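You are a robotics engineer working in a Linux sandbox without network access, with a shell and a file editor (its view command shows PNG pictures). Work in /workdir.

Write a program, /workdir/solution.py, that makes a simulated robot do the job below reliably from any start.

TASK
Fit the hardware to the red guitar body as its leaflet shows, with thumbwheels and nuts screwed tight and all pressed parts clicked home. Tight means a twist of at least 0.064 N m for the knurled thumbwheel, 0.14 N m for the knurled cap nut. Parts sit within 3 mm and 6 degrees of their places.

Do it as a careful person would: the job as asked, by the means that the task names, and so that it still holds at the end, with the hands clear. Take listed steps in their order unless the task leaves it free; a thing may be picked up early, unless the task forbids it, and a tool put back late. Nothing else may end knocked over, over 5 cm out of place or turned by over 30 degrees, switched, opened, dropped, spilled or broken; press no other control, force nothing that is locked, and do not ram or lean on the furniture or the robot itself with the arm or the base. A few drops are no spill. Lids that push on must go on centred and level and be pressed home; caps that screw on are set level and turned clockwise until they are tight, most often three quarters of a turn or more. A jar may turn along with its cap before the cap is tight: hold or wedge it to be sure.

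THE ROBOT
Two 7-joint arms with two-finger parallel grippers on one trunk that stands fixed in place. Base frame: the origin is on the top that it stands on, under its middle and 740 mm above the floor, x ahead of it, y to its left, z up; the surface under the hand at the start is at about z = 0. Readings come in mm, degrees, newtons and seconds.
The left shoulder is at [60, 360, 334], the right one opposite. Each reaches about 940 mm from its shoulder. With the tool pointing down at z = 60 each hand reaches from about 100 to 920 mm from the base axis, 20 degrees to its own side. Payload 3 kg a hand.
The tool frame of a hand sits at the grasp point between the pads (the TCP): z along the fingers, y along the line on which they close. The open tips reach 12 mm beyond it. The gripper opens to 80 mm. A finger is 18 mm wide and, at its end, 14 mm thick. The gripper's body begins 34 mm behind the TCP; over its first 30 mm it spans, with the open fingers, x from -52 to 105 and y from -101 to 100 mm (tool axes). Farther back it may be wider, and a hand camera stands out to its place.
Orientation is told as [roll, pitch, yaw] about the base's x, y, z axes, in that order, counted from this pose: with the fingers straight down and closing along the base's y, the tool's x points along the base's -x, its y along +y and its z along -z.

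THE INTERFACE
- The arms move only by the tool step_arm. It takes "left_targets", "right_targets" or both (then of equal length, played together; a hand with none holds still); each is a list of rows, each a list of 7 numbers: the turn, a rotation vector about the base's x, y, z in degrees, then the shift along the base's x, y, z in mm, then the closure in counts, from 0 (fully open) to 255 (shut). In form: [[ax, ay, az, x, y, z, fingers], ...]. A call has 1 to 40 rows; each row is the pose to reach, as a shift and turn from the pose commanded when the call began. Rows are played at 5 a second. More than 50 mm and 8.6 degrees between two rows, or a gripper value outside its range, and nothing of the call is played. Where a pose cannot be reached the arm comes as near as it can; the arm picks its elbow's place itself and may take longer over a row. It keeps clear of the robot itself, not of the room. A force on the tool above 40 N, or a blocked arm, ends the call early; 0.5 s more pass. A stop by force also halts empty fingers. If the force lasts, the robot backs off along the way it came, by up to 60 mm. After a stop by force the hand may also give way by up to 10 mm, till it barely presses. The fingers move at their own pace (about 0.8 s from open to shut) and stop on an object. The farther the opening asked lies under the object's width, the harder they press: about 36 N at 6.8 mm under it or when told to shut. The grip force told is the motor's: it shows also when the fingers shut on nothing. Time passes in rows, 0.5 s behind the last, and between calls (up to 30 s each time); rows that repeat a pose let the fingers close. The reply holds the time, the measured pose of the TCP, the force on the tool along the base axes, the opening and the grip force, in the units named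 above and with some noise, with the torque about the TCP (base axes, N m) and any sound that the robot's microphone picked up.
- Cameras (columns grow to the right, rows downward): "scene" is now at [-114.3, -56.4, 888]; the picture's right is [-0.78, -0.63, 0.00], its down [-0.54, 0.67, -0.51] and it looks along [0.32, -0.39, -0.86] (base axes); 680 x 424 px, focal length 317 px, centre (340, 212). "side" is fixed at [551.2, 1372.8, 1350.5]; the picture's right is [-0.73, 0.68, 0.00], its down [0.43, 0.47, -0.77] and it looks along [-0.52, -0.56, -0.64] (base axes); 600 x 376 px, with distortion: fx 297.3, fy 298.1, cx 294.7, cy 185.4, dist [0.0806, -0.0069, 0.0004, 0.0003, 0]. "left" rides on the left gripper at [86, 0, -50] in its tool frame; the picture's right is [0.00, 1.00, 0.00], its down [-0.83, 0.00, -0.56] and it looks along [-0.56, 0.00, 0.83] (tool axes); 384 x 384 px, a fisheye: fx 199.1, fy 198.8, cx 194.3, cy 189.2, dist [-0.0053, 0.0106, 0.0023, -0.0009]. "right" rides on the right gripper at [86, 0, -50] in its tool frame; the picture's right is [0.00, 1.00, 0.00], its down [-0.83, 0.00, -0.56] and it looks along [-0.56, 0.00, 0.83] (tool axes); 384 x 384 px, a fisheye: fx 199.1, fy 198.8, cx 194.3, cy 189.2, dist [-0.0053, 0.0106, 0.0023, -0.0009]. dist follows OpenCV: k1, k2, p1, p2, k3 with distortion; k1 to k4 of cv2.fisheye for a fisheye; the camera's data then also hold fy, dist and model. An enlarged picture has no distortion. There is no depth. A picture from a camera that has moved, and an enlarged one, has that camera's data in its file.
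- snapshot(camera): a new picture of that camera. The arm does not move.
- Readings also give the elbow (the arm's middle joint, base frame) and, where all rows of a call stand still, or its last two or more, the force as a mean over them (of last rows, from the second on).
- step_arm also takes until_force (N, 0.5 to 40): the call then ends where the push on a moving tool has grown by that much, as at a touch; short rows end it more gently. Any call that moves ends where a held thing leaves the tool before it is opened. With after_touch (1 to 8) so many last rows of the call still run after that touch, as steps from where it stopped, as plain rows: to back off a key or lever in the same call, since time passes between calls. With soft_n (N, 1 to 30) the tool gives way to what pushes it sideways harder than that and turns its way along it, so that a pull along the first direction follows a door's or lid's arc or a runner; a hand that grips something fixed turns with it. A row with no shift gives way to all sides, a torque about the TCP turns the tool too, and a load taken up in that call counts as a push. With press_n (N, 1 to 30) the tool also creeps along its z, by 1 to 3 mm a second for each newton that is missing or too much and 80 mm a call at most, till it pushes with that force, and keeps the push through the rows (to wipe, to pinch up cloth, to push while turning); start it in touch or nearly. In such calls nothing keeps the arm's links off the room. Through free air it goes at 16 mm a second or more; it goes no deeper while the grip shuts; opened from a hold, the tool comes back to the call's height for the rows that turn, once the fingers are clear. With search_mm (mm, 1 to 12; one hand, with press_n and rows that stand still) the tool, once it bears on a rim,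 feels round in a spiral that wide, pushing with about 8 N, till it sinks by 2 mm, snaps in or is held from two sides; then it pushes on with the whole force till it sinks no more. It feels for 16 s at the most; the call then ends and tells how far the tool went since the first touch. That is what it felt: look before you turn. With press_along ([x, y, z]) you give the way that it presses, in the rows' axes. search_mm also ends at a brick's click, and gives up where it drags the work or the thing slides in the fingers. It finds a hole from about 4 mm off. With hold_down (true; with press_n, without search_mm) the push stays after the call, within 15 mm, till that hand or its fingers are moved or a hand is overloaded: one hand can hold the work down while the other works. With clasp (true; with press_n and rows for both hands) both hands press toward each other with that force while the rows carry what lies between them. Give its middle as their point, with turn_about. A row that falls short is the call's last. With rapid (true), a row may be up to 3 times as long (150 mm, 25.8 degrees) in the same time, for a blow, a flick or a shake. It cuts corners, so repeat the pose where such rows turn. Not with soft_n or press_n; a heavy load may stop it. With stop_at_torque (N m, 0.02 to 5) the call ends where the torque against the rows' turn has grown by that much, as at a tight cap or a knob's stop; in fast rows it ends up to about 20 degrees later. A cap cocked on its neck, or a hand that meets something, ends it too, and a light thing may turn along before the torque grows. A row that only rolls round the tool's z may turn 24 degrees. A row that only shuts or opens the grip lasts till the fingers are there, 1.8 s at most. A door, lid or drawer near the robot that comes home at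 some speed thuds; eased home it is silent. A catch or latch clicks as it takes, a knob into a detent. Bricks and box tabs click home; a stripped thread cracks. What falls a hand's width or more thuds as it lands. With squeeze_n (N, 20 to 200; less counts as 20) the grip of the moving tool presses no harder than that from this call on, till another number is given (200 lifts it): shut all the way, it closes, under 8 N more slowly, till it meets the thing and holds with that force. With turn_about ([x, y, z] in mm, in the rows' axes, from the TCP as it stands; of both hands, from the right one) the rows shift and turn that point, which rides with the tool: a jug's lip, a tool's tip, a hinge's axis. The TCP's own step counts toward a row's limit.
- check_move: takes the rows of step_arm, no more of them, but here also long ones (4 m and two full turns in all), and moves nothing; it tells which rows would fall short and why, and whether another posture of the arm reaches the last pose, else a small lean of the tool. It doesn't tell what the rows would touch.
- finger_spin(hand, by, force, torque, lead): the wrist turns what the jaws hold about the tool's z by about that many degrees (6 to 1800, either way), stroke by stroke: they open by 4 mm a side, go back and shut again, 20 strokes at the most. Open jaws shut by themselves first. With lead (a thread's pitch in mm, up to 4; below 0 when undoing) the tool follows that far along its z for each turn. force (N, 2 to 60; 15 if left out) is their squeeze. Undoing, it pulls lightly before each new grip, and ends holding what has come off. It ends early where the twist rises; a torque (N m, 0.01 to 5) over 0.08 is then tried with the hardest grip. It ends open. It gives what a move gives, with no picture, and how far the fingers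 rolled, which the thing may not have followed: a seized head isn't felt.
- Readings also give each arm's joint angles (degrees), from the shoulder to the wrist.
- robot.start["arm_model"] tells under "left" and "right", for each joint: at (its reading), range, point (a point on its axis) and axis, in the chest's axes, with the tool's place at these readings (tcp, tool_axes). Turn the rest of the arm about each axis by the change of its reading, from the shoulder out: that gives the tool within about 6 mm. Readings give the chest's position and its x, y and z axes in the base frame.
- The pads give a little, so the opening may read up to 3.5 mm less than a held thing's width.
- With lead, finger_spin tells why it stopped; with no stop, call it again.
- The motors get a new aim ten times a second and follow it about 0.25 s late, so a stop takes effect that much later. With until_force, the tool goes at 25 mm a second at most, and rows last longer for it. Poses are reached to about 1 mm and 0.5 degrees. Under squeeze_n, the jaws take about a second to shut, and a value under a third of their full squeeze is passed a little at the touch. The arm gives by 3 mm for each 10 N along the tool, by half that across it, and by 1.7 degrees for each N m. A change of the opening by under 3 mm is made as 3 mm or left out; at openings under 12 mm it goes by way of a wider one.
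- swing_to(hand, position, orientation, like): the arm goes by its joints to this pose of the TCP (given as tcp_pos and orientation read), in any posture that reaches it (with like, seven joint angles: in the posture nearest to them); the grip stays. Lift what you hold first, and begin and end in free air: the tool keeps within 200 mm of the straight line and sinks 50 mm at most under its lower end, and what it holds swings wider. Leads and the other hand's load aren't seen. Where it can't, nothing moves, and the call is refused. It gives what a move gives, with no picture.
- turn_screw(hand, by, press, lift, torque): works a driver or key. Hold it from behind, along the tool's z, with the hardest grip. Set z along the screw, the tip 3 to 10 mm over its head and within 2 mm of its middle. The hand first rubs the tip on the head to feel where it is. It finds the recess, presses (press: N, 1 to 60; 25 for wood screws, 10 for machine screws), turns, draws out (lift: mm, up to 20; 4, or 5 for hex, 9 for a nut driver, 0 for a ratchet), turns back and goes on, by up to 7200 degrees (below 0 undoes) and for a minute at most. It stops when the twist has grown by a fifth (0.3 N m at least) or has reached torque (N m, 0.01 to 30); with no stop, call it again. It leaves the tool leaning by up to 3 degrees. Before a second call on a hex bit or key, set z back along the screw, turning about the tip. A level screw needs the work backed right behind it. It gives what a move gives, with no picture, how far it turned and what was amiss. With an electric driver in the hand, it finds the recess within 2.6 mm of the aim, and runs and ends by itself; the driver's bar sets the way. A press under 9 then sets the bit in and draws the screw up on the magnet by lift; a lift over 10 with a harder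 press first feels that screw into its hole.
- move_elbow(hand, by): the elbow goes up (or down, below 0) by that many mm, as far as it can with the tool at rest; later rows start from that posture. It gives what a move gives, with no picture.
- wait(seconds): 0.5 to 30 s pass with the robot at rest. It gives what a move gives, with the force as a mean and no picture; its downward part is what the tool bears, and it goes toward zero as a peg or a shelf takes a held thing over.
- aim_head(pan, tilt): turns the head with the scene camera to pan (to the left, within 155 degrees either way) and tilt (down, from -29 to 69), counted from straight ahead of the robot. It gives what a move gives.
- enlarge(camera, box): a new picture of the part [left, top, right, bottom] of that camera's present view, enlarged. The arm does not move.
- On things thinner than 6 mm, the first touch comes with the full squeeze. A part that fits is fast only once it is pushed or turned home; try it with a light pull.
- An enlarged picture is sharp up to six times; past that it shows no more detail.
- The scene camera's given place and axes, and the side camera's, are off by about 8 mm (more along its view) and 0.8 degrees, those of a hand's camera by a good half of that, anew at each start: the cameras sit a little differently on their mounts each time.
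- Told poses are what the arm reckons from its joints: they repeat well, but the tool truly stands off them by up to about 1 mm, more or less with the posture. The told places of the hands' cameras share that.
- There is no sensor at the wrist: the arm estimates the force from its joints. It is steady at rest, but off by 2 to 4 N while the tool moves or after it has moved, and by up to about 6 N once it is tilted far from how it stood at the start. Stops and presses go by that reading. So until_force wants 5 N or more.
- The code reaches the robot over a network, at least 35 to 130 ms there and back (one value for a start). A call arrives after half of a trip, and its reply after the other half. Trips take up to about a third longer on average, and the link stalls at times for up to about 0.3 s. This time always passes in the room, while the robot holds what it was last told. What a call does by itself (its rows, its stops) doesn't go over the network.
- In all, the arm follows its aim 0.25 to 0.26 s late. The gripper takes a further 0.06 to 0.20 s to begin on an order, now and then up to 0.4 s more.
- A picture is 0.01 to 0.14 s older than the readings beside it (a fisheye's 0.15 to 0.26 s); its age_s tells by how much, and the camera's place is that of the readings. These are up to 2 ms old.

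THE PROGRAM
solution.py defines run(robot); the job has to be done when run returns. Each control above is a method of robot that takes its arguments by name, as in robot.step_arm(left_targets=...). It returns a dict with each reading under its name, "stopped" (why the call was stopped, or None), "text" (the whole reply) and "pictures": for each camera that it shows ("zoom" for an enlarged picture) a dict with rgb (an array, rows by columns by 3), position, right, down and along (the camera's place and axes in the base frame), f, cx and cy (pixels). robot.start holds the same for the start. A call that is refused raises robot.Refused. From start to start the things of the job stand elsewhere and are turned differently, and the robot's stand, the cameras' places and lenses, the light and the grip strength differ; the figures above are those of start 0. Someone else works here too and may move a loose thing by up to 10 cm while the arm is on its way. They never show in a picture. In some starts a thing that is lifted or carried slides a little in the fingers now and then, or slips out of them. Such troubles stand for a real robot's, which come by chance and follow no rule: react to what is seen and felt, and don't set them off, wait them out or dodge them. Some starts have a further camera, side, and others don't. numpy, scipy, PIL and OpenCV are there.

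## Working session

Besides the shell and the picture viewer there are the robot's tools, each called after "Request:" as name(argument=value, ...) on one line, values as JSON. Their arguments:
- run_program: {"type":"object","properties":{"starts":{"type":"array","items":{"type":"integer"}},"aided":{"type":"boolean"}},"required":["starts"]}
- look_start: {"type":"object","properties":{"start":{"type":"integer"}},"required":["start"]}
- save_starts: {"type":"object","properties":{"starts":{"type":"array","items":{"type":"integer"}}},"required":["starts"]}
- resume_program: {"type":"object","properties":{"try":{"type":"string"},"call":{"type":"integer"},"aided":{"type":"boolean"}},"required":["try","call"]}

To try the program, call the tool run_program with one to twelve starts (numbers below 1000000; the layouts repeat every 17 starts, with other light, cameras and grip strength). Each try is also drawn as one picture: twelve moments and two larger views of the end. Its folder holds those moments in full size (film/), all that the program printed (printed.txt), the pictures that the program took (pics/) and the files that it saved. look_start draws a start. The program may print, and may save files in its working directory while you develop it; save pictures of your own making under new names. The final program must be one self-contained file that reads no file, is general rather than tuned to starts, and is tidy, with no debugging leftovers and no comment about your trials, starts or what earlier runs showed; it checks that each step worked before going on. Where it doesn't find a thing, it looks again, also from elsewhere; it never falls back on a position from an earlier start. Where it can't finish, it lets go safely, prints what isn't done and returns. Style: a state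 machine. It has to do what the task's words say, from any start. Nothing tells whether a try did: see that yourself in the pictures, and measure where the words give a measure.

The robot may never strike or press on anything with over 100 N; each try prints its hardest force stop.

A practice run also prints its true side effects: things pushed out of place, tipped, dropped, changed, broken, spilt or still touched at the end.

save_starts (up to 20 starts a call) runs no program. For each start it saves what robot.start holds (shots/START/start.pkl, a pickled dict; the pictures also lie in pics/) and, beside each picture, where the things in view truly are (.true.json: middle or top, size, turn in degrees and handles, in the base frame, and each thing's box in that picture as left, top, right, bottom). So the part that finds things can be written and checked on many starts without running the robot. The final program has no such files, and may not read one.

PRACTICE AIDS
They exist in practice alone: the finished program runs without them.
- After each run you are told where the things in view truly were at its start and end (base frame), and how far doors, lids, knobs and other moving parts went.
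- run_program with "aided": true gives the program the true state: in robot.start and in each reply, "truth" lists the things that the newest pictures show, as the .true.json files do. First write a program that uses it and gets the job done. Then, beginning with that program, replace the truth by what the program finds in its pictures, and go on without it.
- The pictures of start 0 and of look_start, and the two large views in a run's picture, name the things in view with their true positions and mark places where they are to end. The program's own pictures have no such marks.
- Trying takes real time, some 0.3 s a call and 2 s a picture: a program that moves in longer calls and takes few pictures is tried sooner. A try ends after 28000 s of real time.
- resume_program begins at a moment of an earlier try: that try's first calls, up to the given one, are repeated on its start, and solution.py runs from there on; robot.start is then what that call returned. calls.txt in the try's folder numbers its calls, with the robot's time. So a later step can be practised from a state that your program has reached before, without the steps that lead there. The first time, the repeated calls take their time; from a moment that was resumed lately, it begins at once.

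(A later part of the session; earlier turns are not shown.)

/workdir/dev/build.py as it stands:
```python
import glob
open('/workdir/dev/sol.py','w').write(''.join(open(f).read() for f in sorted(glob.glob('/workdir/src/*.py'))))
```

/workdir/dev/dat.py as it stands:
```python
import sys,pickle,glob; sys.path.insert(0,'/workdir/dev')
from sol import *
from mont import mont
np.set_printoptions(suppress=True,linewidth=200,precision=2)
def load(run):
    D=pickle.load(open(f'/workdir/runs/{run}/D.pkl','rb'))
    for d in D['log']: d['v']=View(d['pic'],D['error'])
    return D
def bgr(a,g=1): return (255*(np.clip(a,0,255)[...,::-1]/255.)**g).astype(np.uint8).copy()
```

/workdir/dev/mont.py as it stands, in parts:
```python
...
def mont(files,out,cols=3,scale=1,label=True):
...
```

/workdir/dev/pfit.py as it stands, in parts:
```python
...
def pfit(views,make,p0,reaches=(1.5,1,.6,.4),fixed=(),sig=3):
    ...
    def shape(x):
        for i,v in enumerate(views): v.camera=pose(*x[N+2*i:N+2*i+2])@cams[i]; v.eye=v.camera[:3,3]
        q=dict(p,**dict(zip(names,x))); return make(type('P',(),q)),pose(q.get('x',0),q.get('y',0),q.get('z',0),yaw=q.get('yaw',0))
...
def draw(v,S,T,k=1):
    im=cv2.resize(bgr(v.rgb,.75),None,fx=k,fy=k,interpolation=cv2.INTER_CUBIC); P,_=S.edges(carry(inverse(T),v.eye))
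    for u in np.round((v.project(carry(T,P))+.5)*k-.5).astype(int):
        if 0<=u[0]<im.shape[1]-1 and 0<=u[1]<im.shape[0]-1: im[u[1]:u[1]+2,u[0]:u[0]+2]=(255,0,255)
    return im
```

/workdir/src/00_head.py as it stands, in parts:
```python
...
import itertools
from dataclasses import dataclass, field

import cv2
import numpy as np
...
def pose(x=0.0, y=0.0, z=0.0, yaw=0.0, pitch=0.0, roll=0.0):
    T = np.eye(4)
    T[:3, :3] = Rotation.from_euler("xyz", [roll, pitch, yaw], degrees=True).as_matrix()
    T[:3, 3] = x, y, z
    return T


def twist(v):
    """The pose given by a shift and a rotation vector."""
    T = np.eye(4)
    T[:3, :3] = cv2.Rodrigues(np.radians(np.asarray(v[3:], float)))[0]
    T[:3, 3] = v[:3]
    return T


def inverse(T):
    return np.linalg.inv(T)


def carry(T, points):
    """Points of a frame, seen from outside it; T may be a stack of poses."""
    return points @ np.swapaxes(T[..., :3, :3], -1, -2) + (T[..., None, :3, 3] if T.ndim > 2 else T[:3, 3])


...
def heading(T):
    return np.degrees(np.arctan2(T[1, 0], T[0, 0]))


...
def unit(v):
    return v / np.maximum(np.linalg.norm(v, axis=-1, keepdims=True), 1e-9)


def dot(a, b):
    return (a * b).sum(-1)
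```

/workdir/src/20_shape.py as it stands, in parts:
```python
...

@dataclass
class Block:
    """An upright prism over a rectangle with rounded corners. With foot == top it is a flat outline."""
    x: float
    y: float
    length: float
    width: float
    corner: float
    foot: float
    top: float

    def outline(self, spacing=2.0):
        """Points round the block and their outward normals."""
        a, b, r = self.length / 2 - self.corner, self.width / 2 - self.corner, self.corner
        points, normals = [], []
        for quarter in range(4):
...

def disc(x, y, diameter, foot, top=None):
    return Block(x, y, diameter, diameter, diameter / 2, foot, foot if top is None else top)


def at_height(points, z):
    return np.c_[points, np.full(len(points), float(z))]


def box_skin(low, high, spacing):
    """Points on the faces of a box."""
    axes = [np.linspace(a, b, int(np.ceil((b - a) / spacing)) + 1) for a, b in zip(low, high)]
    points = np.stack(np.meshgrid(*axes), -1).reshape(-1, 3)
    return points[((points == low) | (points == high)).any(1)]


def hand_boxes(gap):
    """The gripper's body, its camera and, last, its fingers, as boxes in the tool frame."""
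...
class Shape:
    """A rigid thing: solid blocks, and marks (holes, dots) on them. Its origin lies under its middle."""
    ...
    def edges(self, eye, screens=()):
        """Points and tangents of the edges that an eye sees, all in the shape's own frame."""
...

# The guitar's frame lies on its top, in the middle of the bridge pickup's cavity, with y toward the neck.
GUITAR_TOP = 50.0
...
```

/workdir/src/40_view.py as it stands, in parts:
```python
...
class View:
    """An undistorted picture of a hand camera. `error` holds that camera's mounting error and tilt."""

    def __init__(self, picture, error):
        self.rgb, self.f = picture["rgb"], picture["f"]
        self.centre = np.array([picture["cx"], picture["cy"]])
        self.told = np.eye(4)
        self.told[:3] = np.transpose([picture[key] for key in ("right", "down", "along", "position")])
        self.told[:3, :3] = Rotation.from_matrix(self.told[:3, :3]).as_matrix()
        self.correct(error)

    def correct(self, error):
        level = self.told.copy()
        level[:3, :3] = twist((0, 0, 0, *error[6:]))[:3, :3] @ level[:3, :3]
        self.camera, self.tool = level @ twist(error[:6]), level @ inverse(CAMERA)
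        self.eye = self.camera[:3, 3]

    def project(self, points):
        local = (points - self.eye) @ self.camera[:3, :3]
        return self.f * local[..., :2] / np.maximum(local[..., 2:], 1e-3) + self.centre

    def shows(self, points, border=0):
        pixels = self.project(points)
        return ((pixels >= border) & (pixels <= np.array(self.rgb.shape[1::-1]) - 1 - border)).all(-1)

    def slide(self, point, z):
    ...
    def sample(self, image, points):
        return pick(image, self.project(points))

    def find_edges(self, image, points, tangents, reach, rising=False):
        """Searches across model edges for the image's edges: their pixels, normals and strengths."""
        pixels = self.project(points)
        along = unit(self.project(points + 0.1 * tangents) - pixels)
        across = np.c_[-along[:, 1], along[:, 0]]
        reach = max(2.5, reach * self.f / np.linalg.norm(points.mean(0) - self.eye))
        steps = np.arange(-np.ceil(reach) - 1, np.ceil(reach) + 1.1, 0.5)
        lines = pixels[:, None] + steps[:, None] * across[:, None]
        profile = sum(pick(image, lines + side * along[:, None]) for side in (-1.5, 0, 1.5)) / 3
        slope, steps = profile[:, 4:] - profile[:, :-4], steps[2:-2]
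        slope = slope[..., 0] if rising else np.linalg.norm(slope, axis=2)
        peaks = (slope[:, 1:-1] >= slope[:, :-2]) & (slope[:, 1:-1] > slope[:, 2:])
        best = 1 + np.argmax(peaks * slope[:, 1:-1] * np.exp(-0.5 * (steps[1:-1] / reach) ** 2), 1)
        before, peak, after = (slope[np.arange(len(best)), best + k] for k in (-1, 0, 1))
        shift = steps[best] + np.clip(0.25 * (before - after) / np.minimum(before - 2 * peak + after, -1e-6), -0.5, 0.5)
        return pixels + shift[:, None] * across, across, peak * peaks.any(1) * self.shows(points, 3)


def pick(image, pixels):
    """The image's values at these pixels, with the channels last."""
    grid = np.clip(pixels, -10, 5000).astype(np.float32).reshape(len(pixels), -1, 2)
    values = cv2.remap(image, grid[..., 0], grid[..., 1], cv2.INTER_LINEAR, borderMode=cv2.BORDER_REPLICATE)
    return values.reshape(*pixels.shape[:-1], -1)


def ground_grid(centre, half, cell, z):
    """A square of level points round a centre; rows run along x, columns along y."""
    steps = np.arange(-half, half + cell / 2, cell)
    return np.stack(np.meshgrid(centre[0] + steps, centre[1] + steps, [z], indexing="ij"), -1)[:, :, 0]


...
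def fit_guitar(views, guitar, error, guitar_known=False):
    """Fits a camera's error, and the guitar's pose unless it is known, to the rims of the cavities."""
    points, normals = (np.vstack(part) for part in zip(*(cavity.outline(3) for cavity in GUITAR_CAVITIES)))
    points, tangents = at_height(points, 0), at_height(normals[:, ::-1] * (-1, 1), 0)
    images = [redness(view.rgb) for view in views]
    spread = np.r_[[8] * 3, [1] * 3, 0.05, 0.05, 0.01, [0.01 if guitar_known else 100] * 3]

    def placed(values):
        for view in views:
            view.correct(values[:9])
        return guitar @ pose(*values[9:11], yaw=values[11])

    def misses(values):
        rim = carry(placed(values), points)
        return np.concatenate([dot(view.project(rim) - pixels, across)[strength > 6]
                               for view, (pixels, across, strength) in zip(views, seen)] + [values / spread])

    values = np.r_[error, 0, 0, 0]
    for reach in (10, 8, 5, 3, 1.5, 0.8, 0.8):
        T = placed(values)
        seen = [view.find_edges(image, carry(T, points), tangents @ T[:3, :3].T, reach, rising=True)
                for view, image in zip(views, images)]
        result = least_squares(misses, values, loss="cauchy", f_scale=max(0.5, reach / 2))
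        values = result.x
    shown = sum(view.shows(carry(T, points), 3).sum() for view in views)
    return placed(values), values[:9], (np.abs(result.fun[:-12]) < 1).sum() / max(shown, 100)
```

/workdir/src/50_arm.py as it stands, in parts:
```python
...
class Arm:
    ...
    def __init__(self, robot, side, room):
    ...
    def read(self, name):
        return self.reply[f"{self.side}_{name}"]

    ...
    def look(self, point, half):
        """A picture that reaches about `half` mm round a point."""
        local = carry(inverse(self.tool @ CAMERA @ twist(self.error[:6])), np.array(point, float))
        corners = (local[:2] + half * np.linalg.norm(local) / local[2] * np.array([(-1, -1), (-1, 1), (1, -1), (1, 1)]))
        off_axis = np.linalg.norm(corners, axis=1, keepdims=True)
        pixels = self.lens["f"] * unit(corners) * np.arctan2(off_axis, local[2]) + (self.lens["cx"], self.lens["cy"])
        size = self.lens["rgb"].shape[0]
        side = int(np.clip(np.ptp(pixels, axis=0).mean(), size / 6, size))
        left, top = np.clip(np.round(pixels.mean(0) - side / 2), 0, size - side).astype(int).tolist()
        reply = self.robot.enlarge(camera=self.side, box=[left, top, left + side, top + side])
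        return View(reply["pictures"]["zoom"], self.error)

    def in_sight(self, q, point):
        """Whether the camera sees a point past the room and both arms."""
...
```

View /workdir/pics/a.png

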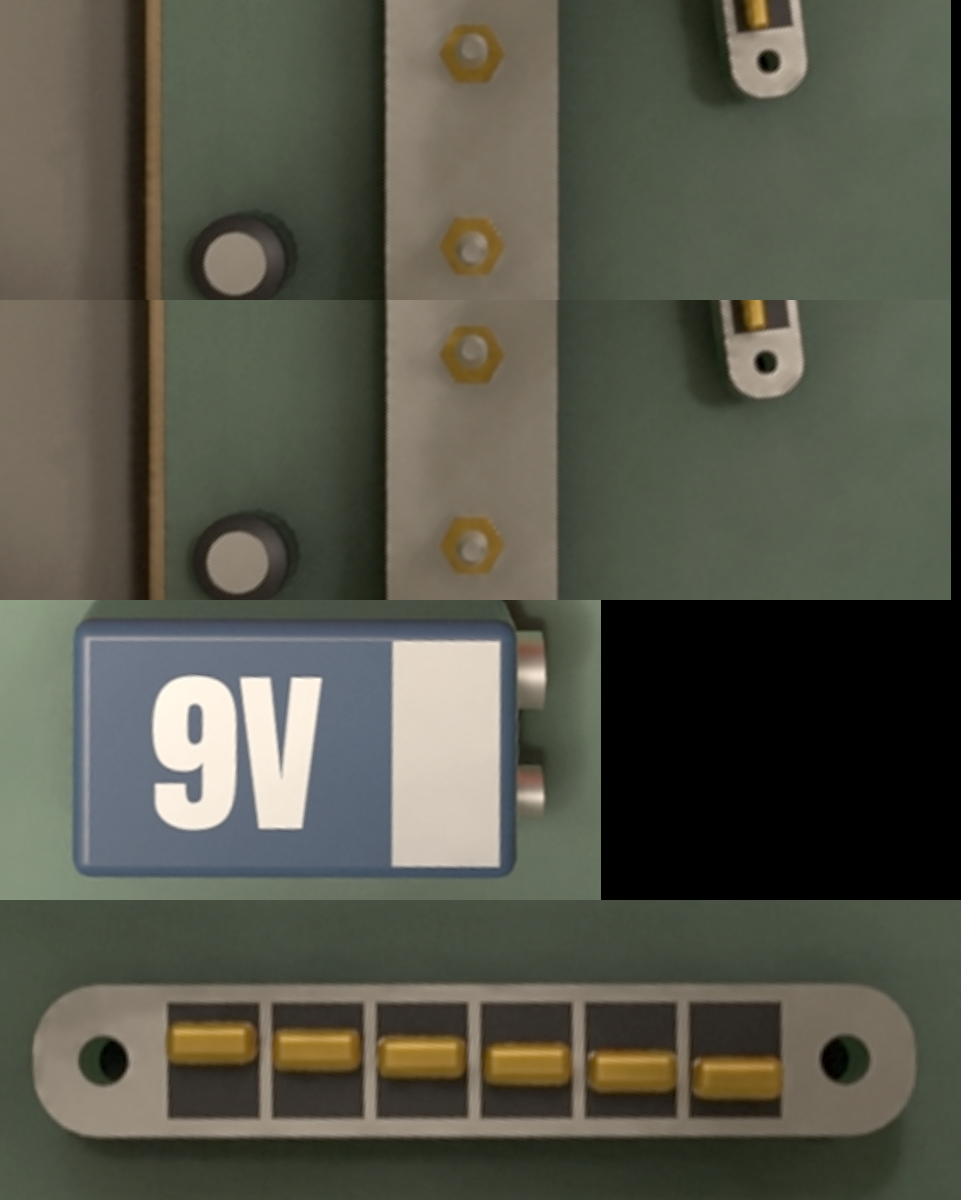

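```bash
cd /workdir && python3 - <<'E'
s=open('src/20_shape.py').read()
s=s.replace('''def disc(x, y, diameter''','''@dataclass
class Plate(Block):
    """A block with a free outline, given counterclockwise."""
    corners: tuple = ()

    def outline(self, spacing=2.0):
        points, normals = [], []
        for a, b in zip(self.corners, np.roll(self.corners, -1, 0)):
            count = max(1, round(np.linalg.norm(b - a) / spacing))
            points.append(a + (np.arange(count)[:, None] + 0.5) / count * (b - a))
            normals.append(np.tile(unit(b - a)[::-1] * (1, -1), (count, 1)))
        return np.vstack(points), np.vstack(normals)


def disc(x, y, diameter''')
s=s.replace('''def at_height(points, z):''','''def patch(x, y, length, width, z):
    return Block(x, y, length, width, 0, z, z)


def at_height(points, z):''')
a=s.index("# The guitar's frame lies")
s=s[:a].rstrip()+"\n"
open('src/20_shape.py','w').write(s)
E
cat > src/25_parts.py <<'E'


# ---------------------------------------------------------------------------------- the kit

# The guitar's frame lies on its top, in the middle of the bridge pickup's cavity, with y toward the neck.
GUITAR_TOP = 50.0
GUITAR_OUTLINE = np.array([
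    (-122, -150), (-94, -163), (-52, -174), (-8, -179), (48, -176), (106, -156), (120, -145), (141, -120), (151, -88),
    (150, -56), (138, -20), (112, 24), (106, 49), (106, 77), (118, 112), (124, 164), (113, 198), (99, 219), (83, 226),
    (67, 221), (59, 202), (56, 176), (44, 164), (36, 178), (28, 184), (-28, 184), (-36, 176), (-43, 152), (-52, 147),
    (-60, 150), (-76, 171), (-88, 180), (-100, 178), (-114, 162), (-121, 130), (-111, 62), (-112, 36), (-120, 10),
    (-144, -34), (-152, -74), (-145, -115)], float)
GUITAR_CAVITIES = [patch(0, 0, 71.4, 39.4, 0), patch(0, 88, 71.4, 39.4, 0), patch(-78, 78, 27.9, 49.9, 0),
                   patch(-92, -66, 26.9, 141.6, 0), disc(88, 147, 17.4, 0), disc(-42, -142.8, 14.3, 0)]
GUITAR_FIXTURES = Shape(
    [block for x in (-1, 1) for block in (disc(37 * x, -44, 11, 0, 3.2), disc(37 * x, -44, 4, 3.2, 21),
                                          disc(41 * x, -90, 6, 0, 23.3), disc(41 * x, 0, 3, 0, 5.6),
                                          disc(41 * x, 88, 3, 0, 5.6), disc(-92, -66 + 78.5 * x, 3, 0, 3.5))]
    + [block for x, y in ((-65.7, 120), (-64.9, 39)) for block in (disc(x, y, 13, 0, 5), disc(x, y, 3.5, 5, 10))]
    + [disc(x, y, 23, -50, top) for x, y, top in ((-122, 54, -15), (117, 63, -15), (0, -195, -15), (0, 198, -26))])
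GUARD_OUTLINE = (
    (51.3, 17.9), (48.9, 22.1), (45.3, 25.1), (41.2, 26.9), (34.9, 27.8), (26.5, 27.1), (3.5, 23.5), (-22.1, 21.9),
    (-29.3, 20.8), (-35.7, 18.7), (-40.9, 15.2), (-44.5, 10.9), (-47.3, 6.2), (-49.8, 0.6), (-51.9, -6.2),
    (-53.4, -12.8), (-53.3, -17.5), (-51.6, -21.1), (-47.9, -23.6), (-40.4, -25.3), (-30, -25.9), (3.7, -25.3),
    (33.2, -27.7), (42, -27.2), (47.8, -25.2), (52.2, -20.1), (54.3, -12.8), (54.7, -5.1), (54.4, 3.2), (53, 12.7))
POTS = (-57, -19, 19, 57)


@dataclass
class Grip:
    """Where the pads take a part: its width there, the fingertips' height over its foot, and their place."""
    width: float
    tips: float
    x: float = 0.0
    y: float = 0.0
    yaw: float = 0.0


@dataclass(eq=False)
class Kind:
    """A kind of part. It looks the same after each turn by `symmetry` degrees; 0 stands for a round part."""
    name: str
    shape: Shape
    symmetry: int
    grips: list
    rest: float = 0.0

    def turns(self, step=10):
        return range(0, 360, self.symmetry or step)

    @property
    def height(self):
        return max(block.top for block in self.shape.blocks)

    @property
    def radius(self):
        return max(block.length for block in self.shape.blocks) / 2


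def holes(spacing, diameter, z, y=0.0):
    return [disc(side * spacing / 2, y, diameter, z) for side in (-1, 1)]


def along(width, tips, *offsets):
    return [Grip(width, tips, x) for x in (0, *offsets, *np.negative(offsets))]


def pickup(name):
    poles = [disc(x, y, 4.6, 20.6) for x in range(-25, 26, 10) for y in (-9, 9)]
    return Kind(name, Shape([Block(0, 0, 70, 38, 2, 0, 19.6)], poles), 180, along(38, 13, 10, 20))


TAILPIECE = Kind("tailpiece", Shape([Block(0, 0, 102, 19.2, 9.6, 0, 13)], holes(82, 6.5, 13)), 180, along(19, 2, 10, 20))
THUMBWHEEL = Kind("thumbwheel", Shape([disc(0, 0, 21, 0, 7)], [disc(0, 0, 5.4, 7)]), 0, [Grip(21, 1.5)])
BRIDGE = Kind("bridge", Shape([Block(0, 0, 88.4, 15.2, 7.6, 0, 11), Block(0, 0, 60, 5, 0, 14.9, 15)],
                              holes(74, 4.7, 11) + [patch(0, 0, 61.4, 11.5, 11)]), 180, along(15, 2, 9))
CAP_NUT = Kind("cap nut", Shape([disc(0, 0, 17.4, 0, 13.4)]), 0, [Grip(17.5, 3)])
BATTERY = Kind("battery", Shape([Block(-1.75, 0, 45, 26, 2, 0, 16.6)], [patch(13.35, 0, 10.8, 22.6, 17)]), 360,
               along(26.5, 11, 8))
BLACK_PICKUP, GOLD_PICKUP = pickup("black pickup"), pickup("gold pickup")
PICKGUARD = Kind("pickguard", Shape([Plate(0, 0, 106, 50, 15, 0, 3, np.array(GUARD_OUTLINE))], holes(81, 4.3, 3, -13)),
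                 360, [Grip(48, -2.5, -16, -1.7, 2)], rest=14)
RING = Kind("pickup ring", Shape([Block(0, 0, 92, 48, 3, 0, 7)], holes(82, 3.7, 7) + [patch(0, 0, 71.5, 39.4, 7)]),
            180, [Grip(4.3, 3, 0, 21.85)], rest=14)
SWITCH = Kind("toggle switch", Shape([disc(0, 0, 16, 0, 12), disc(0, 0, 32.3, 12, 14.7), disc(0, 0, 15, 14.7, 22),
                                      disc(0, 0, 4, 22, 36)]), 0, [Grip(14.5, 15.5)])
JACK = Kind("output jack", Shape([disc(0, 0, 13, 0, 14.5), disc(0, 0, 30, 14.5, 16.8), disc(0, 0, 15.3, 16.8, 26)],
                                 [disc(0, 0, 5.6, 26)]), 0, [Grip(15, 17.6)])
PANEL = Kind("control panel", Shape(
    [Block(0, 0, 170.6, 34.4, 17.2, 12, 14.2)] + [block for x in POTS for block in (
        disc(x, 0, 23, 0, 12), disc(x, 0, 11.5, 14.2, 16.7), disc(x, 0, 5.3, 16.7, 29.5))], holes(157, 3.4, 14.2)),
    180, along(34, 10.5, 12, 24))
SWITCH_CAP = Kind("switch cap", Shape([disc(0, 0, 10.7, 0, 12.5)], [disc(0, 0, 5, 18)]), 0, [Grip(10.7, 4)], rest=22)
KNOB = Kind("knob", Shape([disc(0, 0, 19.6, 0, 14)], [disc(0, 0, 12.2, 18.2)]), 0, [Grip(20, 4)])
E
python3 - <<'E'
s=open('/workdir/src/40_view.py').read()
s=s.replace('''    def __init__(self, picture, error):''','''    def __init__(self, picture, error, gap):''')
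s=s.replace('''        self.correct(error)

''','''        self.correct(error)
        self.open = np.ones(self.rgb.shape[:2], np.uint8)
        for low, high in hand_boxes(gap)[np.r_[:2, -6:0]]:
            skin = carry(self.tool, box_skin(low - 0.7, high + 0.7, 30))
            ahead = skin[(skin - self.eye) @ self.camera[:3, 2] > 5]
            cv2.fillConvexPoly(self.open, cv2.convexHull(np.round(self.project(ahead)).astype(np.int32)), 0)
        self.open[:3] = self.open[-3:] = self.open[:, :3] = self.open[:, -3:] = 0

''',1)
s=s.replace('''    def shows(self, points, border=0):
        pixels = self.project(points)
        return ((pixels >= border) & (pixels <= np.array(self.rgb.shape[1::-1]) - 1 - border)).all(-1)
''','''    def shows(self, points):
        """Whether points lie in the picture, and not behind the camera's own hand."""
        return self.sample(self.open, points)[..., 0] > 0

    def scale(self, point):
        """Pixels for each mm at a point."""
        return self.f / np.linalg.norm(point - self.eye)

    @cached_property
    def tones(self):
        """The picture on a scale on which equal contrasts are equal steps, in light and in shadow."""
        return cv2.GaussianBlur(np.log(self.rgb.astype(np.float32) + 12), (0, 0), 1.0)

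    @cached_property
    def grain(self):
        return edge_field(self.tones, 2.5)
''')
s=s.replace("reach * self.f / np.linalg.norm(points.mean(0) - self.eye))","reach * self.scale(points.mean(0)))")
s=s.replace("self.shows(points, 3)","self.shows(points)").replace("view.shows(carry(T, points), 3)","view.shows(carry(T, points))")
s=s.replace('''def ground_grid(''','''def edge_field(tones, blur):
    """Two channels that hold each edge's direction as a doubled angle, with a length of about 1 on a clear edge."""
    gx, gy = (cv2.Sobel(tones, cv2.CV_32F, *order, scale=1 / 8) for order in ((1, 0), (0, 1)))
    xx, yy, xy = dot(gx, gx), dot(gy, gy), dot(gx, gy)
    energy = 0.5 * (xx + yy) + cv2.GaussianBlur(xx + yy, (0, 0), blur) * 0.7 + 0.0004
    return np.dstack([xx - yy, 2 * xy]) / energy[..., None]


def ground_grid(''')
s+='''

def edge_match(view, poses, points, tangents):
    """How well a picture's edges follow a shape's edges, for each of a stack of poses."""
    placed = carry(poses, points)
    pixels = view.project(placed)
    along = unit(view.project(carry(poses, points + 0.1 * tangents)) - pixels)
    doubled = np.stack([along[..., 1] ** 2 - along[..., 0] ** 2, -2 * along[..., 0] * along[..., 1]], -1)
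    shown = pick(view.open, pixels)[..., 0]
    return (dot(pick(view.grain, pixels), doubled) * shown).sum(1) / np.maximum(shown.sum(1), 0.3 * len(points))


def offsets(**ranges):
    """A stack of small poses: a grid over the named coordinates."""
    return np.array([pose(**dict(zip(ranges, values))) for values in itertools.product(*ranges.values())])


def best_pose(views, shape, poses):
    """Of a stack of poses, the one that suits the pictures best."""
    middle = inverse(poses[len(poses) // 2])
    return poses[np.argmax(sum(edge_match(view, poses, *shape.edges(carry(middle, view.eye))) for view in views))]


def fit_shape(views, shape, start, frame, spread, reaches=(1.2, 0.7, 0.4)):
    """Refines a shape's pose on the pictures' edges. `spread` is the expected shift and turn in the axes of `frame`."""
    spread, values = np.maximum(spread, 1e-3), np.zeros(6)

    def placed(values):
        return frame @ twist(values) @ inverse(frame) @ start

    def misses(values):
        T = placed(values)
        return np.concatenate([dot(view.project(carry(T, points)) - pixels, across) / view.scale(T[:3, 3]) * weight
                               for view, points, pixels, across, weight in seen] + [0.5 * values / spread])

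    for reach in reaches:
        T, seen = placed(values), []
        for view in views:
            points, tangents = shape.edges(carry(inverse(T), view.eye))
            pixels, across, strength = view.find_edges(view.tones, carry(T, points), tangents @ T[:3, :3].T, reach)
            seen.append((view, points, pixels, across, np.sqrt(np.clip(strength / 0.25 - 0.15, 0, 1))))
        values = least_squares(misses, values, loss="cauchy", f_scale=reach / 2, x_scale=spread, max_nfev=12).x
    return placed(values)


def agreement(view, shape, T):
    return edge_match(view, T[None], *shape.edges(carry(inverse(T), view.eye)))[0]
'''
open('/workdir/src/40_view.py','w').write(s)
s=open('/workdir/src/00_head.py').read()
s=s.replace("from dataclasses import dataclass, field\n","from dataclasses import dataclass, field\nfrom functools import cached_property\n")
open('/workdir/src/00_head.py','w').write(s)
s=open('/workdir/src/50_arm.py').read()
s=s.replace('self.error)\n\n    def in_sight','self.error, self.read("finger_gap"))\n\n    def in_sight')
open('/workdir/src/50_arm.py','w').write(s)
s=open('/workdir/dev/dat.py').read()
s=s.replace("View(d['pic'],D['error'])","View(d['pic'],D['error'],d['st'][d['side']+'_finger_gap'])")
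open('/workdir/dev/dat.py','w').write(s)
E
python3 dev/build.py
cat > dev/t4.py <<'E'
import sys,time; sys.path.insert(0,"/workdir/dev")
from pfit import *
D=load('015_start3'); V=lambda t:[l['v'] for l in D['log'] if l['tag']==t]; G=D['G']; ims=[]
for t,k,x,y,yaw in (('gold',GOLD_PICKUP,246,20,-76),('black',BLACK_PICKUP,201,-203,55),('battery',BATTERY,184,-397,-84),('bridge',BRIDGE,266,-704,7),('tail',TAILPIECE,156,-602,78),('ring',RING,363,16,13),('guard',PICKGUARD,466,-2,103),('panel',PANEL,320,-760,0),('knob',KNOB,343,-806,0),('switch',SWITCH,532,-632,0),('jack',JACK,361,-605,0),('wheel',THUMBWHEEL,408,-629,0),('nut',CAP_NUT,572,1,0),('cap',SWITCH_CAP,471,-774,0)):
    out=[]; t0=time.time()
    for i,v in enumerate(V(t)):
        T=pose(x,y,k.rest,yaw=yaw); r=np.arange(-4,4.1,.8)
        T=best_pose([v],k.shape,T@offsets(x=r,y=r,yaw=np.arange(-3,3.1,1) if k.symmetry else [0]))
        T=fit_shape([v],k.shape,T,T,(2,2,0,0,0,3 if k.symmetry else 0)); out.append('(%.1f %.1f %.1f|%.2f)'%(T[0,3]-x,T[1,3]-y,heading(T)-yaw,agreement(v,k.shape,T)))
        if i==1: im=draw(v,k.shape,T); im[v.open==0]//=2; ims.append(im)
    print(t,*out,round(time.time()-t0,1))
for v in V('local')[:4]: im=bgr(v.rgb); im[v.open==0]=im[v.open==0]//2+(90,0,0); ims.append(im)
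mont(ims,'pics/a.png',6,.8)
E
python3 dev/t4.py
```

```text
gold (0.7 0.1 0.0|0.88) (-0.4 0.3 -0.1|0.97) (0.6 0.4 0.1|0.96) (1.3 1.3 -0.1|1.00) (0.3 1.5 -0.0|1.07) 0.4
black (0.4 -0.1 0.1|1.14) (0.5 -0.2 0.2|0.89) (-0.3 0.2 0.0|1.00) (-0.3 -0.6 0.1|0.94) 0.3
battery (0.1 -1.2 -0.7|0.96) (-0.5 -0.8 -0.2|0.90) (-0.5 -1.1 -0.2|0.77) 0.1
bridge (-0.5 -1.1 0.1|0.90) (-0.6 -1.5 0.1|0.76) (-0.4 -0.8 0.1|0.78) (-0.8 -1.1 0.1|0.79) 0.4
tail (-0.8 -0.4 0.2|1.26) (-0.4 -0.1 0.2|1.21) (-0.4 -0.2 0.3|1.21) (-0.5 -0.6 0.1|1.17) (-0.3 -1.1 0.2|1.18) 0.3
ring (1.0 -0.4 -0.2|1.23) (0.8 0.2 -0.3|1.20) (0.8 -0.3 -0.2|1.21) (0.8 0.0 -0.3|1.22) (0.6 -0.5 -0.2|1.16) 0.3
guard (0.7 -0.3 0.5|1.17) (1.4 -0.6 0.6|1.05) (1.0 -0.5 0.3|1.21) (1.3 -0.8 0.6|1.17) (0.8 -0.7 0.4|1.12) 0.2
panel (-0.0 -0.7 0.0|0.99) (1.0 -0.9 0.1|0.76) (-1.6 -0.9 -0.0|0.81) (0.3 -1.4 -0.0|0.79) 0.8
knob (-0.2 -1.0 -0.0|0.90) (-0.7 -1.4 0.0|0.83) 0.0
switch (0.3 -0.4 -0.0|0.92) (3.9 -0.6 -0.0|0.45) (-1.7 2.6 -0.0|0.50) (1.6 -4.1 -0.0|0.47) 0.1
jack (0.1 -0.5 0.0|0.99) (0.7 -0.3 -0.0|0.71) (-0.1 0.5 0.0|0.84) (-0.5 -0.3 -0.0|0.63) (3.1 -0.0 -0.0|0.06) 0.2
wheel (-0.0 -0.7 -0.0|1.29) (0.7 -0.4 0.0|0.90) (-0.3 -0.1 0.0|1.09) (-0.3 -0.4 0.0|1.02) (0.5 -0.4 0.0|0.17) 0.1
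nut (0.1 0.4 -0.0|1.05) (0.2 0.3 0.0|1.04) 0.1
cap (0.3 -0.6 0.0|1.11) (0.2 -0.4 -0.0|0.67) (-0.0 -0.4 0.0|0.66) (0.3 -0.9 0.0|0.71) 0.1
```

View /workdir/pics/a.png

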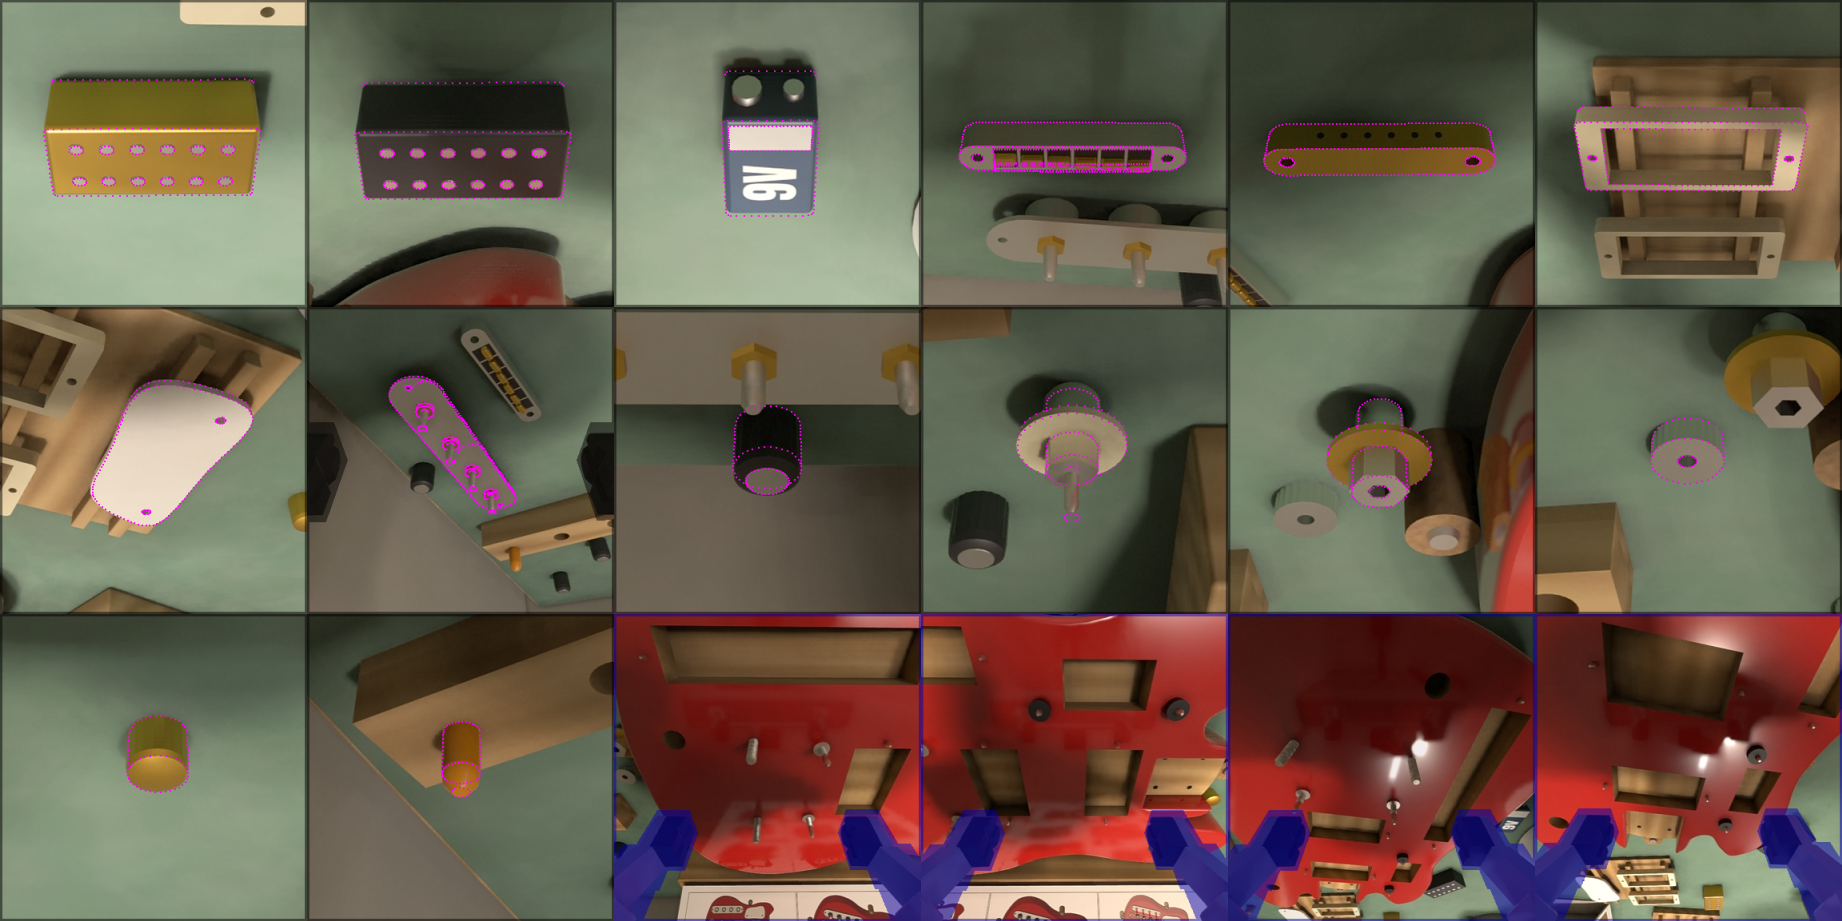

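```bash
cd /workdir && cat > dev/t3.py <<'E'
import sys; sys.path.insert(0,"/workdir/dev")
from pfit import *
D=load('015_start3'); V=lambda t:[l['v'] for l in D['log'] if l['tag']==t]; ims=[]
def go(t,make,n=4,**p):
    print(t,end=' '); vs=V(t)[:n]; S,T=pfit(vs,make,p); ims.extend(draw(v,S,T,2)[150:620,150:620] for v in vs[:4])
go('switch',lambda p:Shape([disc(0,0,p.d0,0,p.z1),disc(0,0,p.d1,p.z1,p.z2),disc(0,0,p.d2,p.z2,p.z3),disc(0,0,p.d3,p.z3,p.z4)]),x=532.3,y=-632.4,d0=16,z1=16,d1=32,z2=18,d2=15,z3=24,d3=4,z4=36)
go('jack',lambda p:Shape([disc(0,0,p.d0,0,p.z1),disc(0,0,p.d1,p.z1,p.z2),disc(0,0,p.d2,p.z2,p.z3)],[disc(0,0,p.d3,p.z3)]),x=361,y=-605.5,d0=13,z1=15,d1=30,z2=17,d2=16,z3=26,d3=6)
mont(ims,'pics/a.png',4,1)
E
python3 dev/t3.py
```

```text
switch {'x': 532.27, 'y': -632.45, 'd0': 14.98, 'z1': 16.75, 'd1': 32.12, 'z2': 16.75, 'd2': 14.46, 'z3': 25.74, 'd3': 3.99, 'z4': 35.1} res 0.28 off 0.79
jack {'x': 361.09, 'y': -605.33, 'd0': 14.27, 'z1': 13.85, 'd1': 30.28, 'z2': 15.88, 'd2': 15.37, 'z3': 25.01, 'd3': 5.63} res 0.36 off 2.17
```

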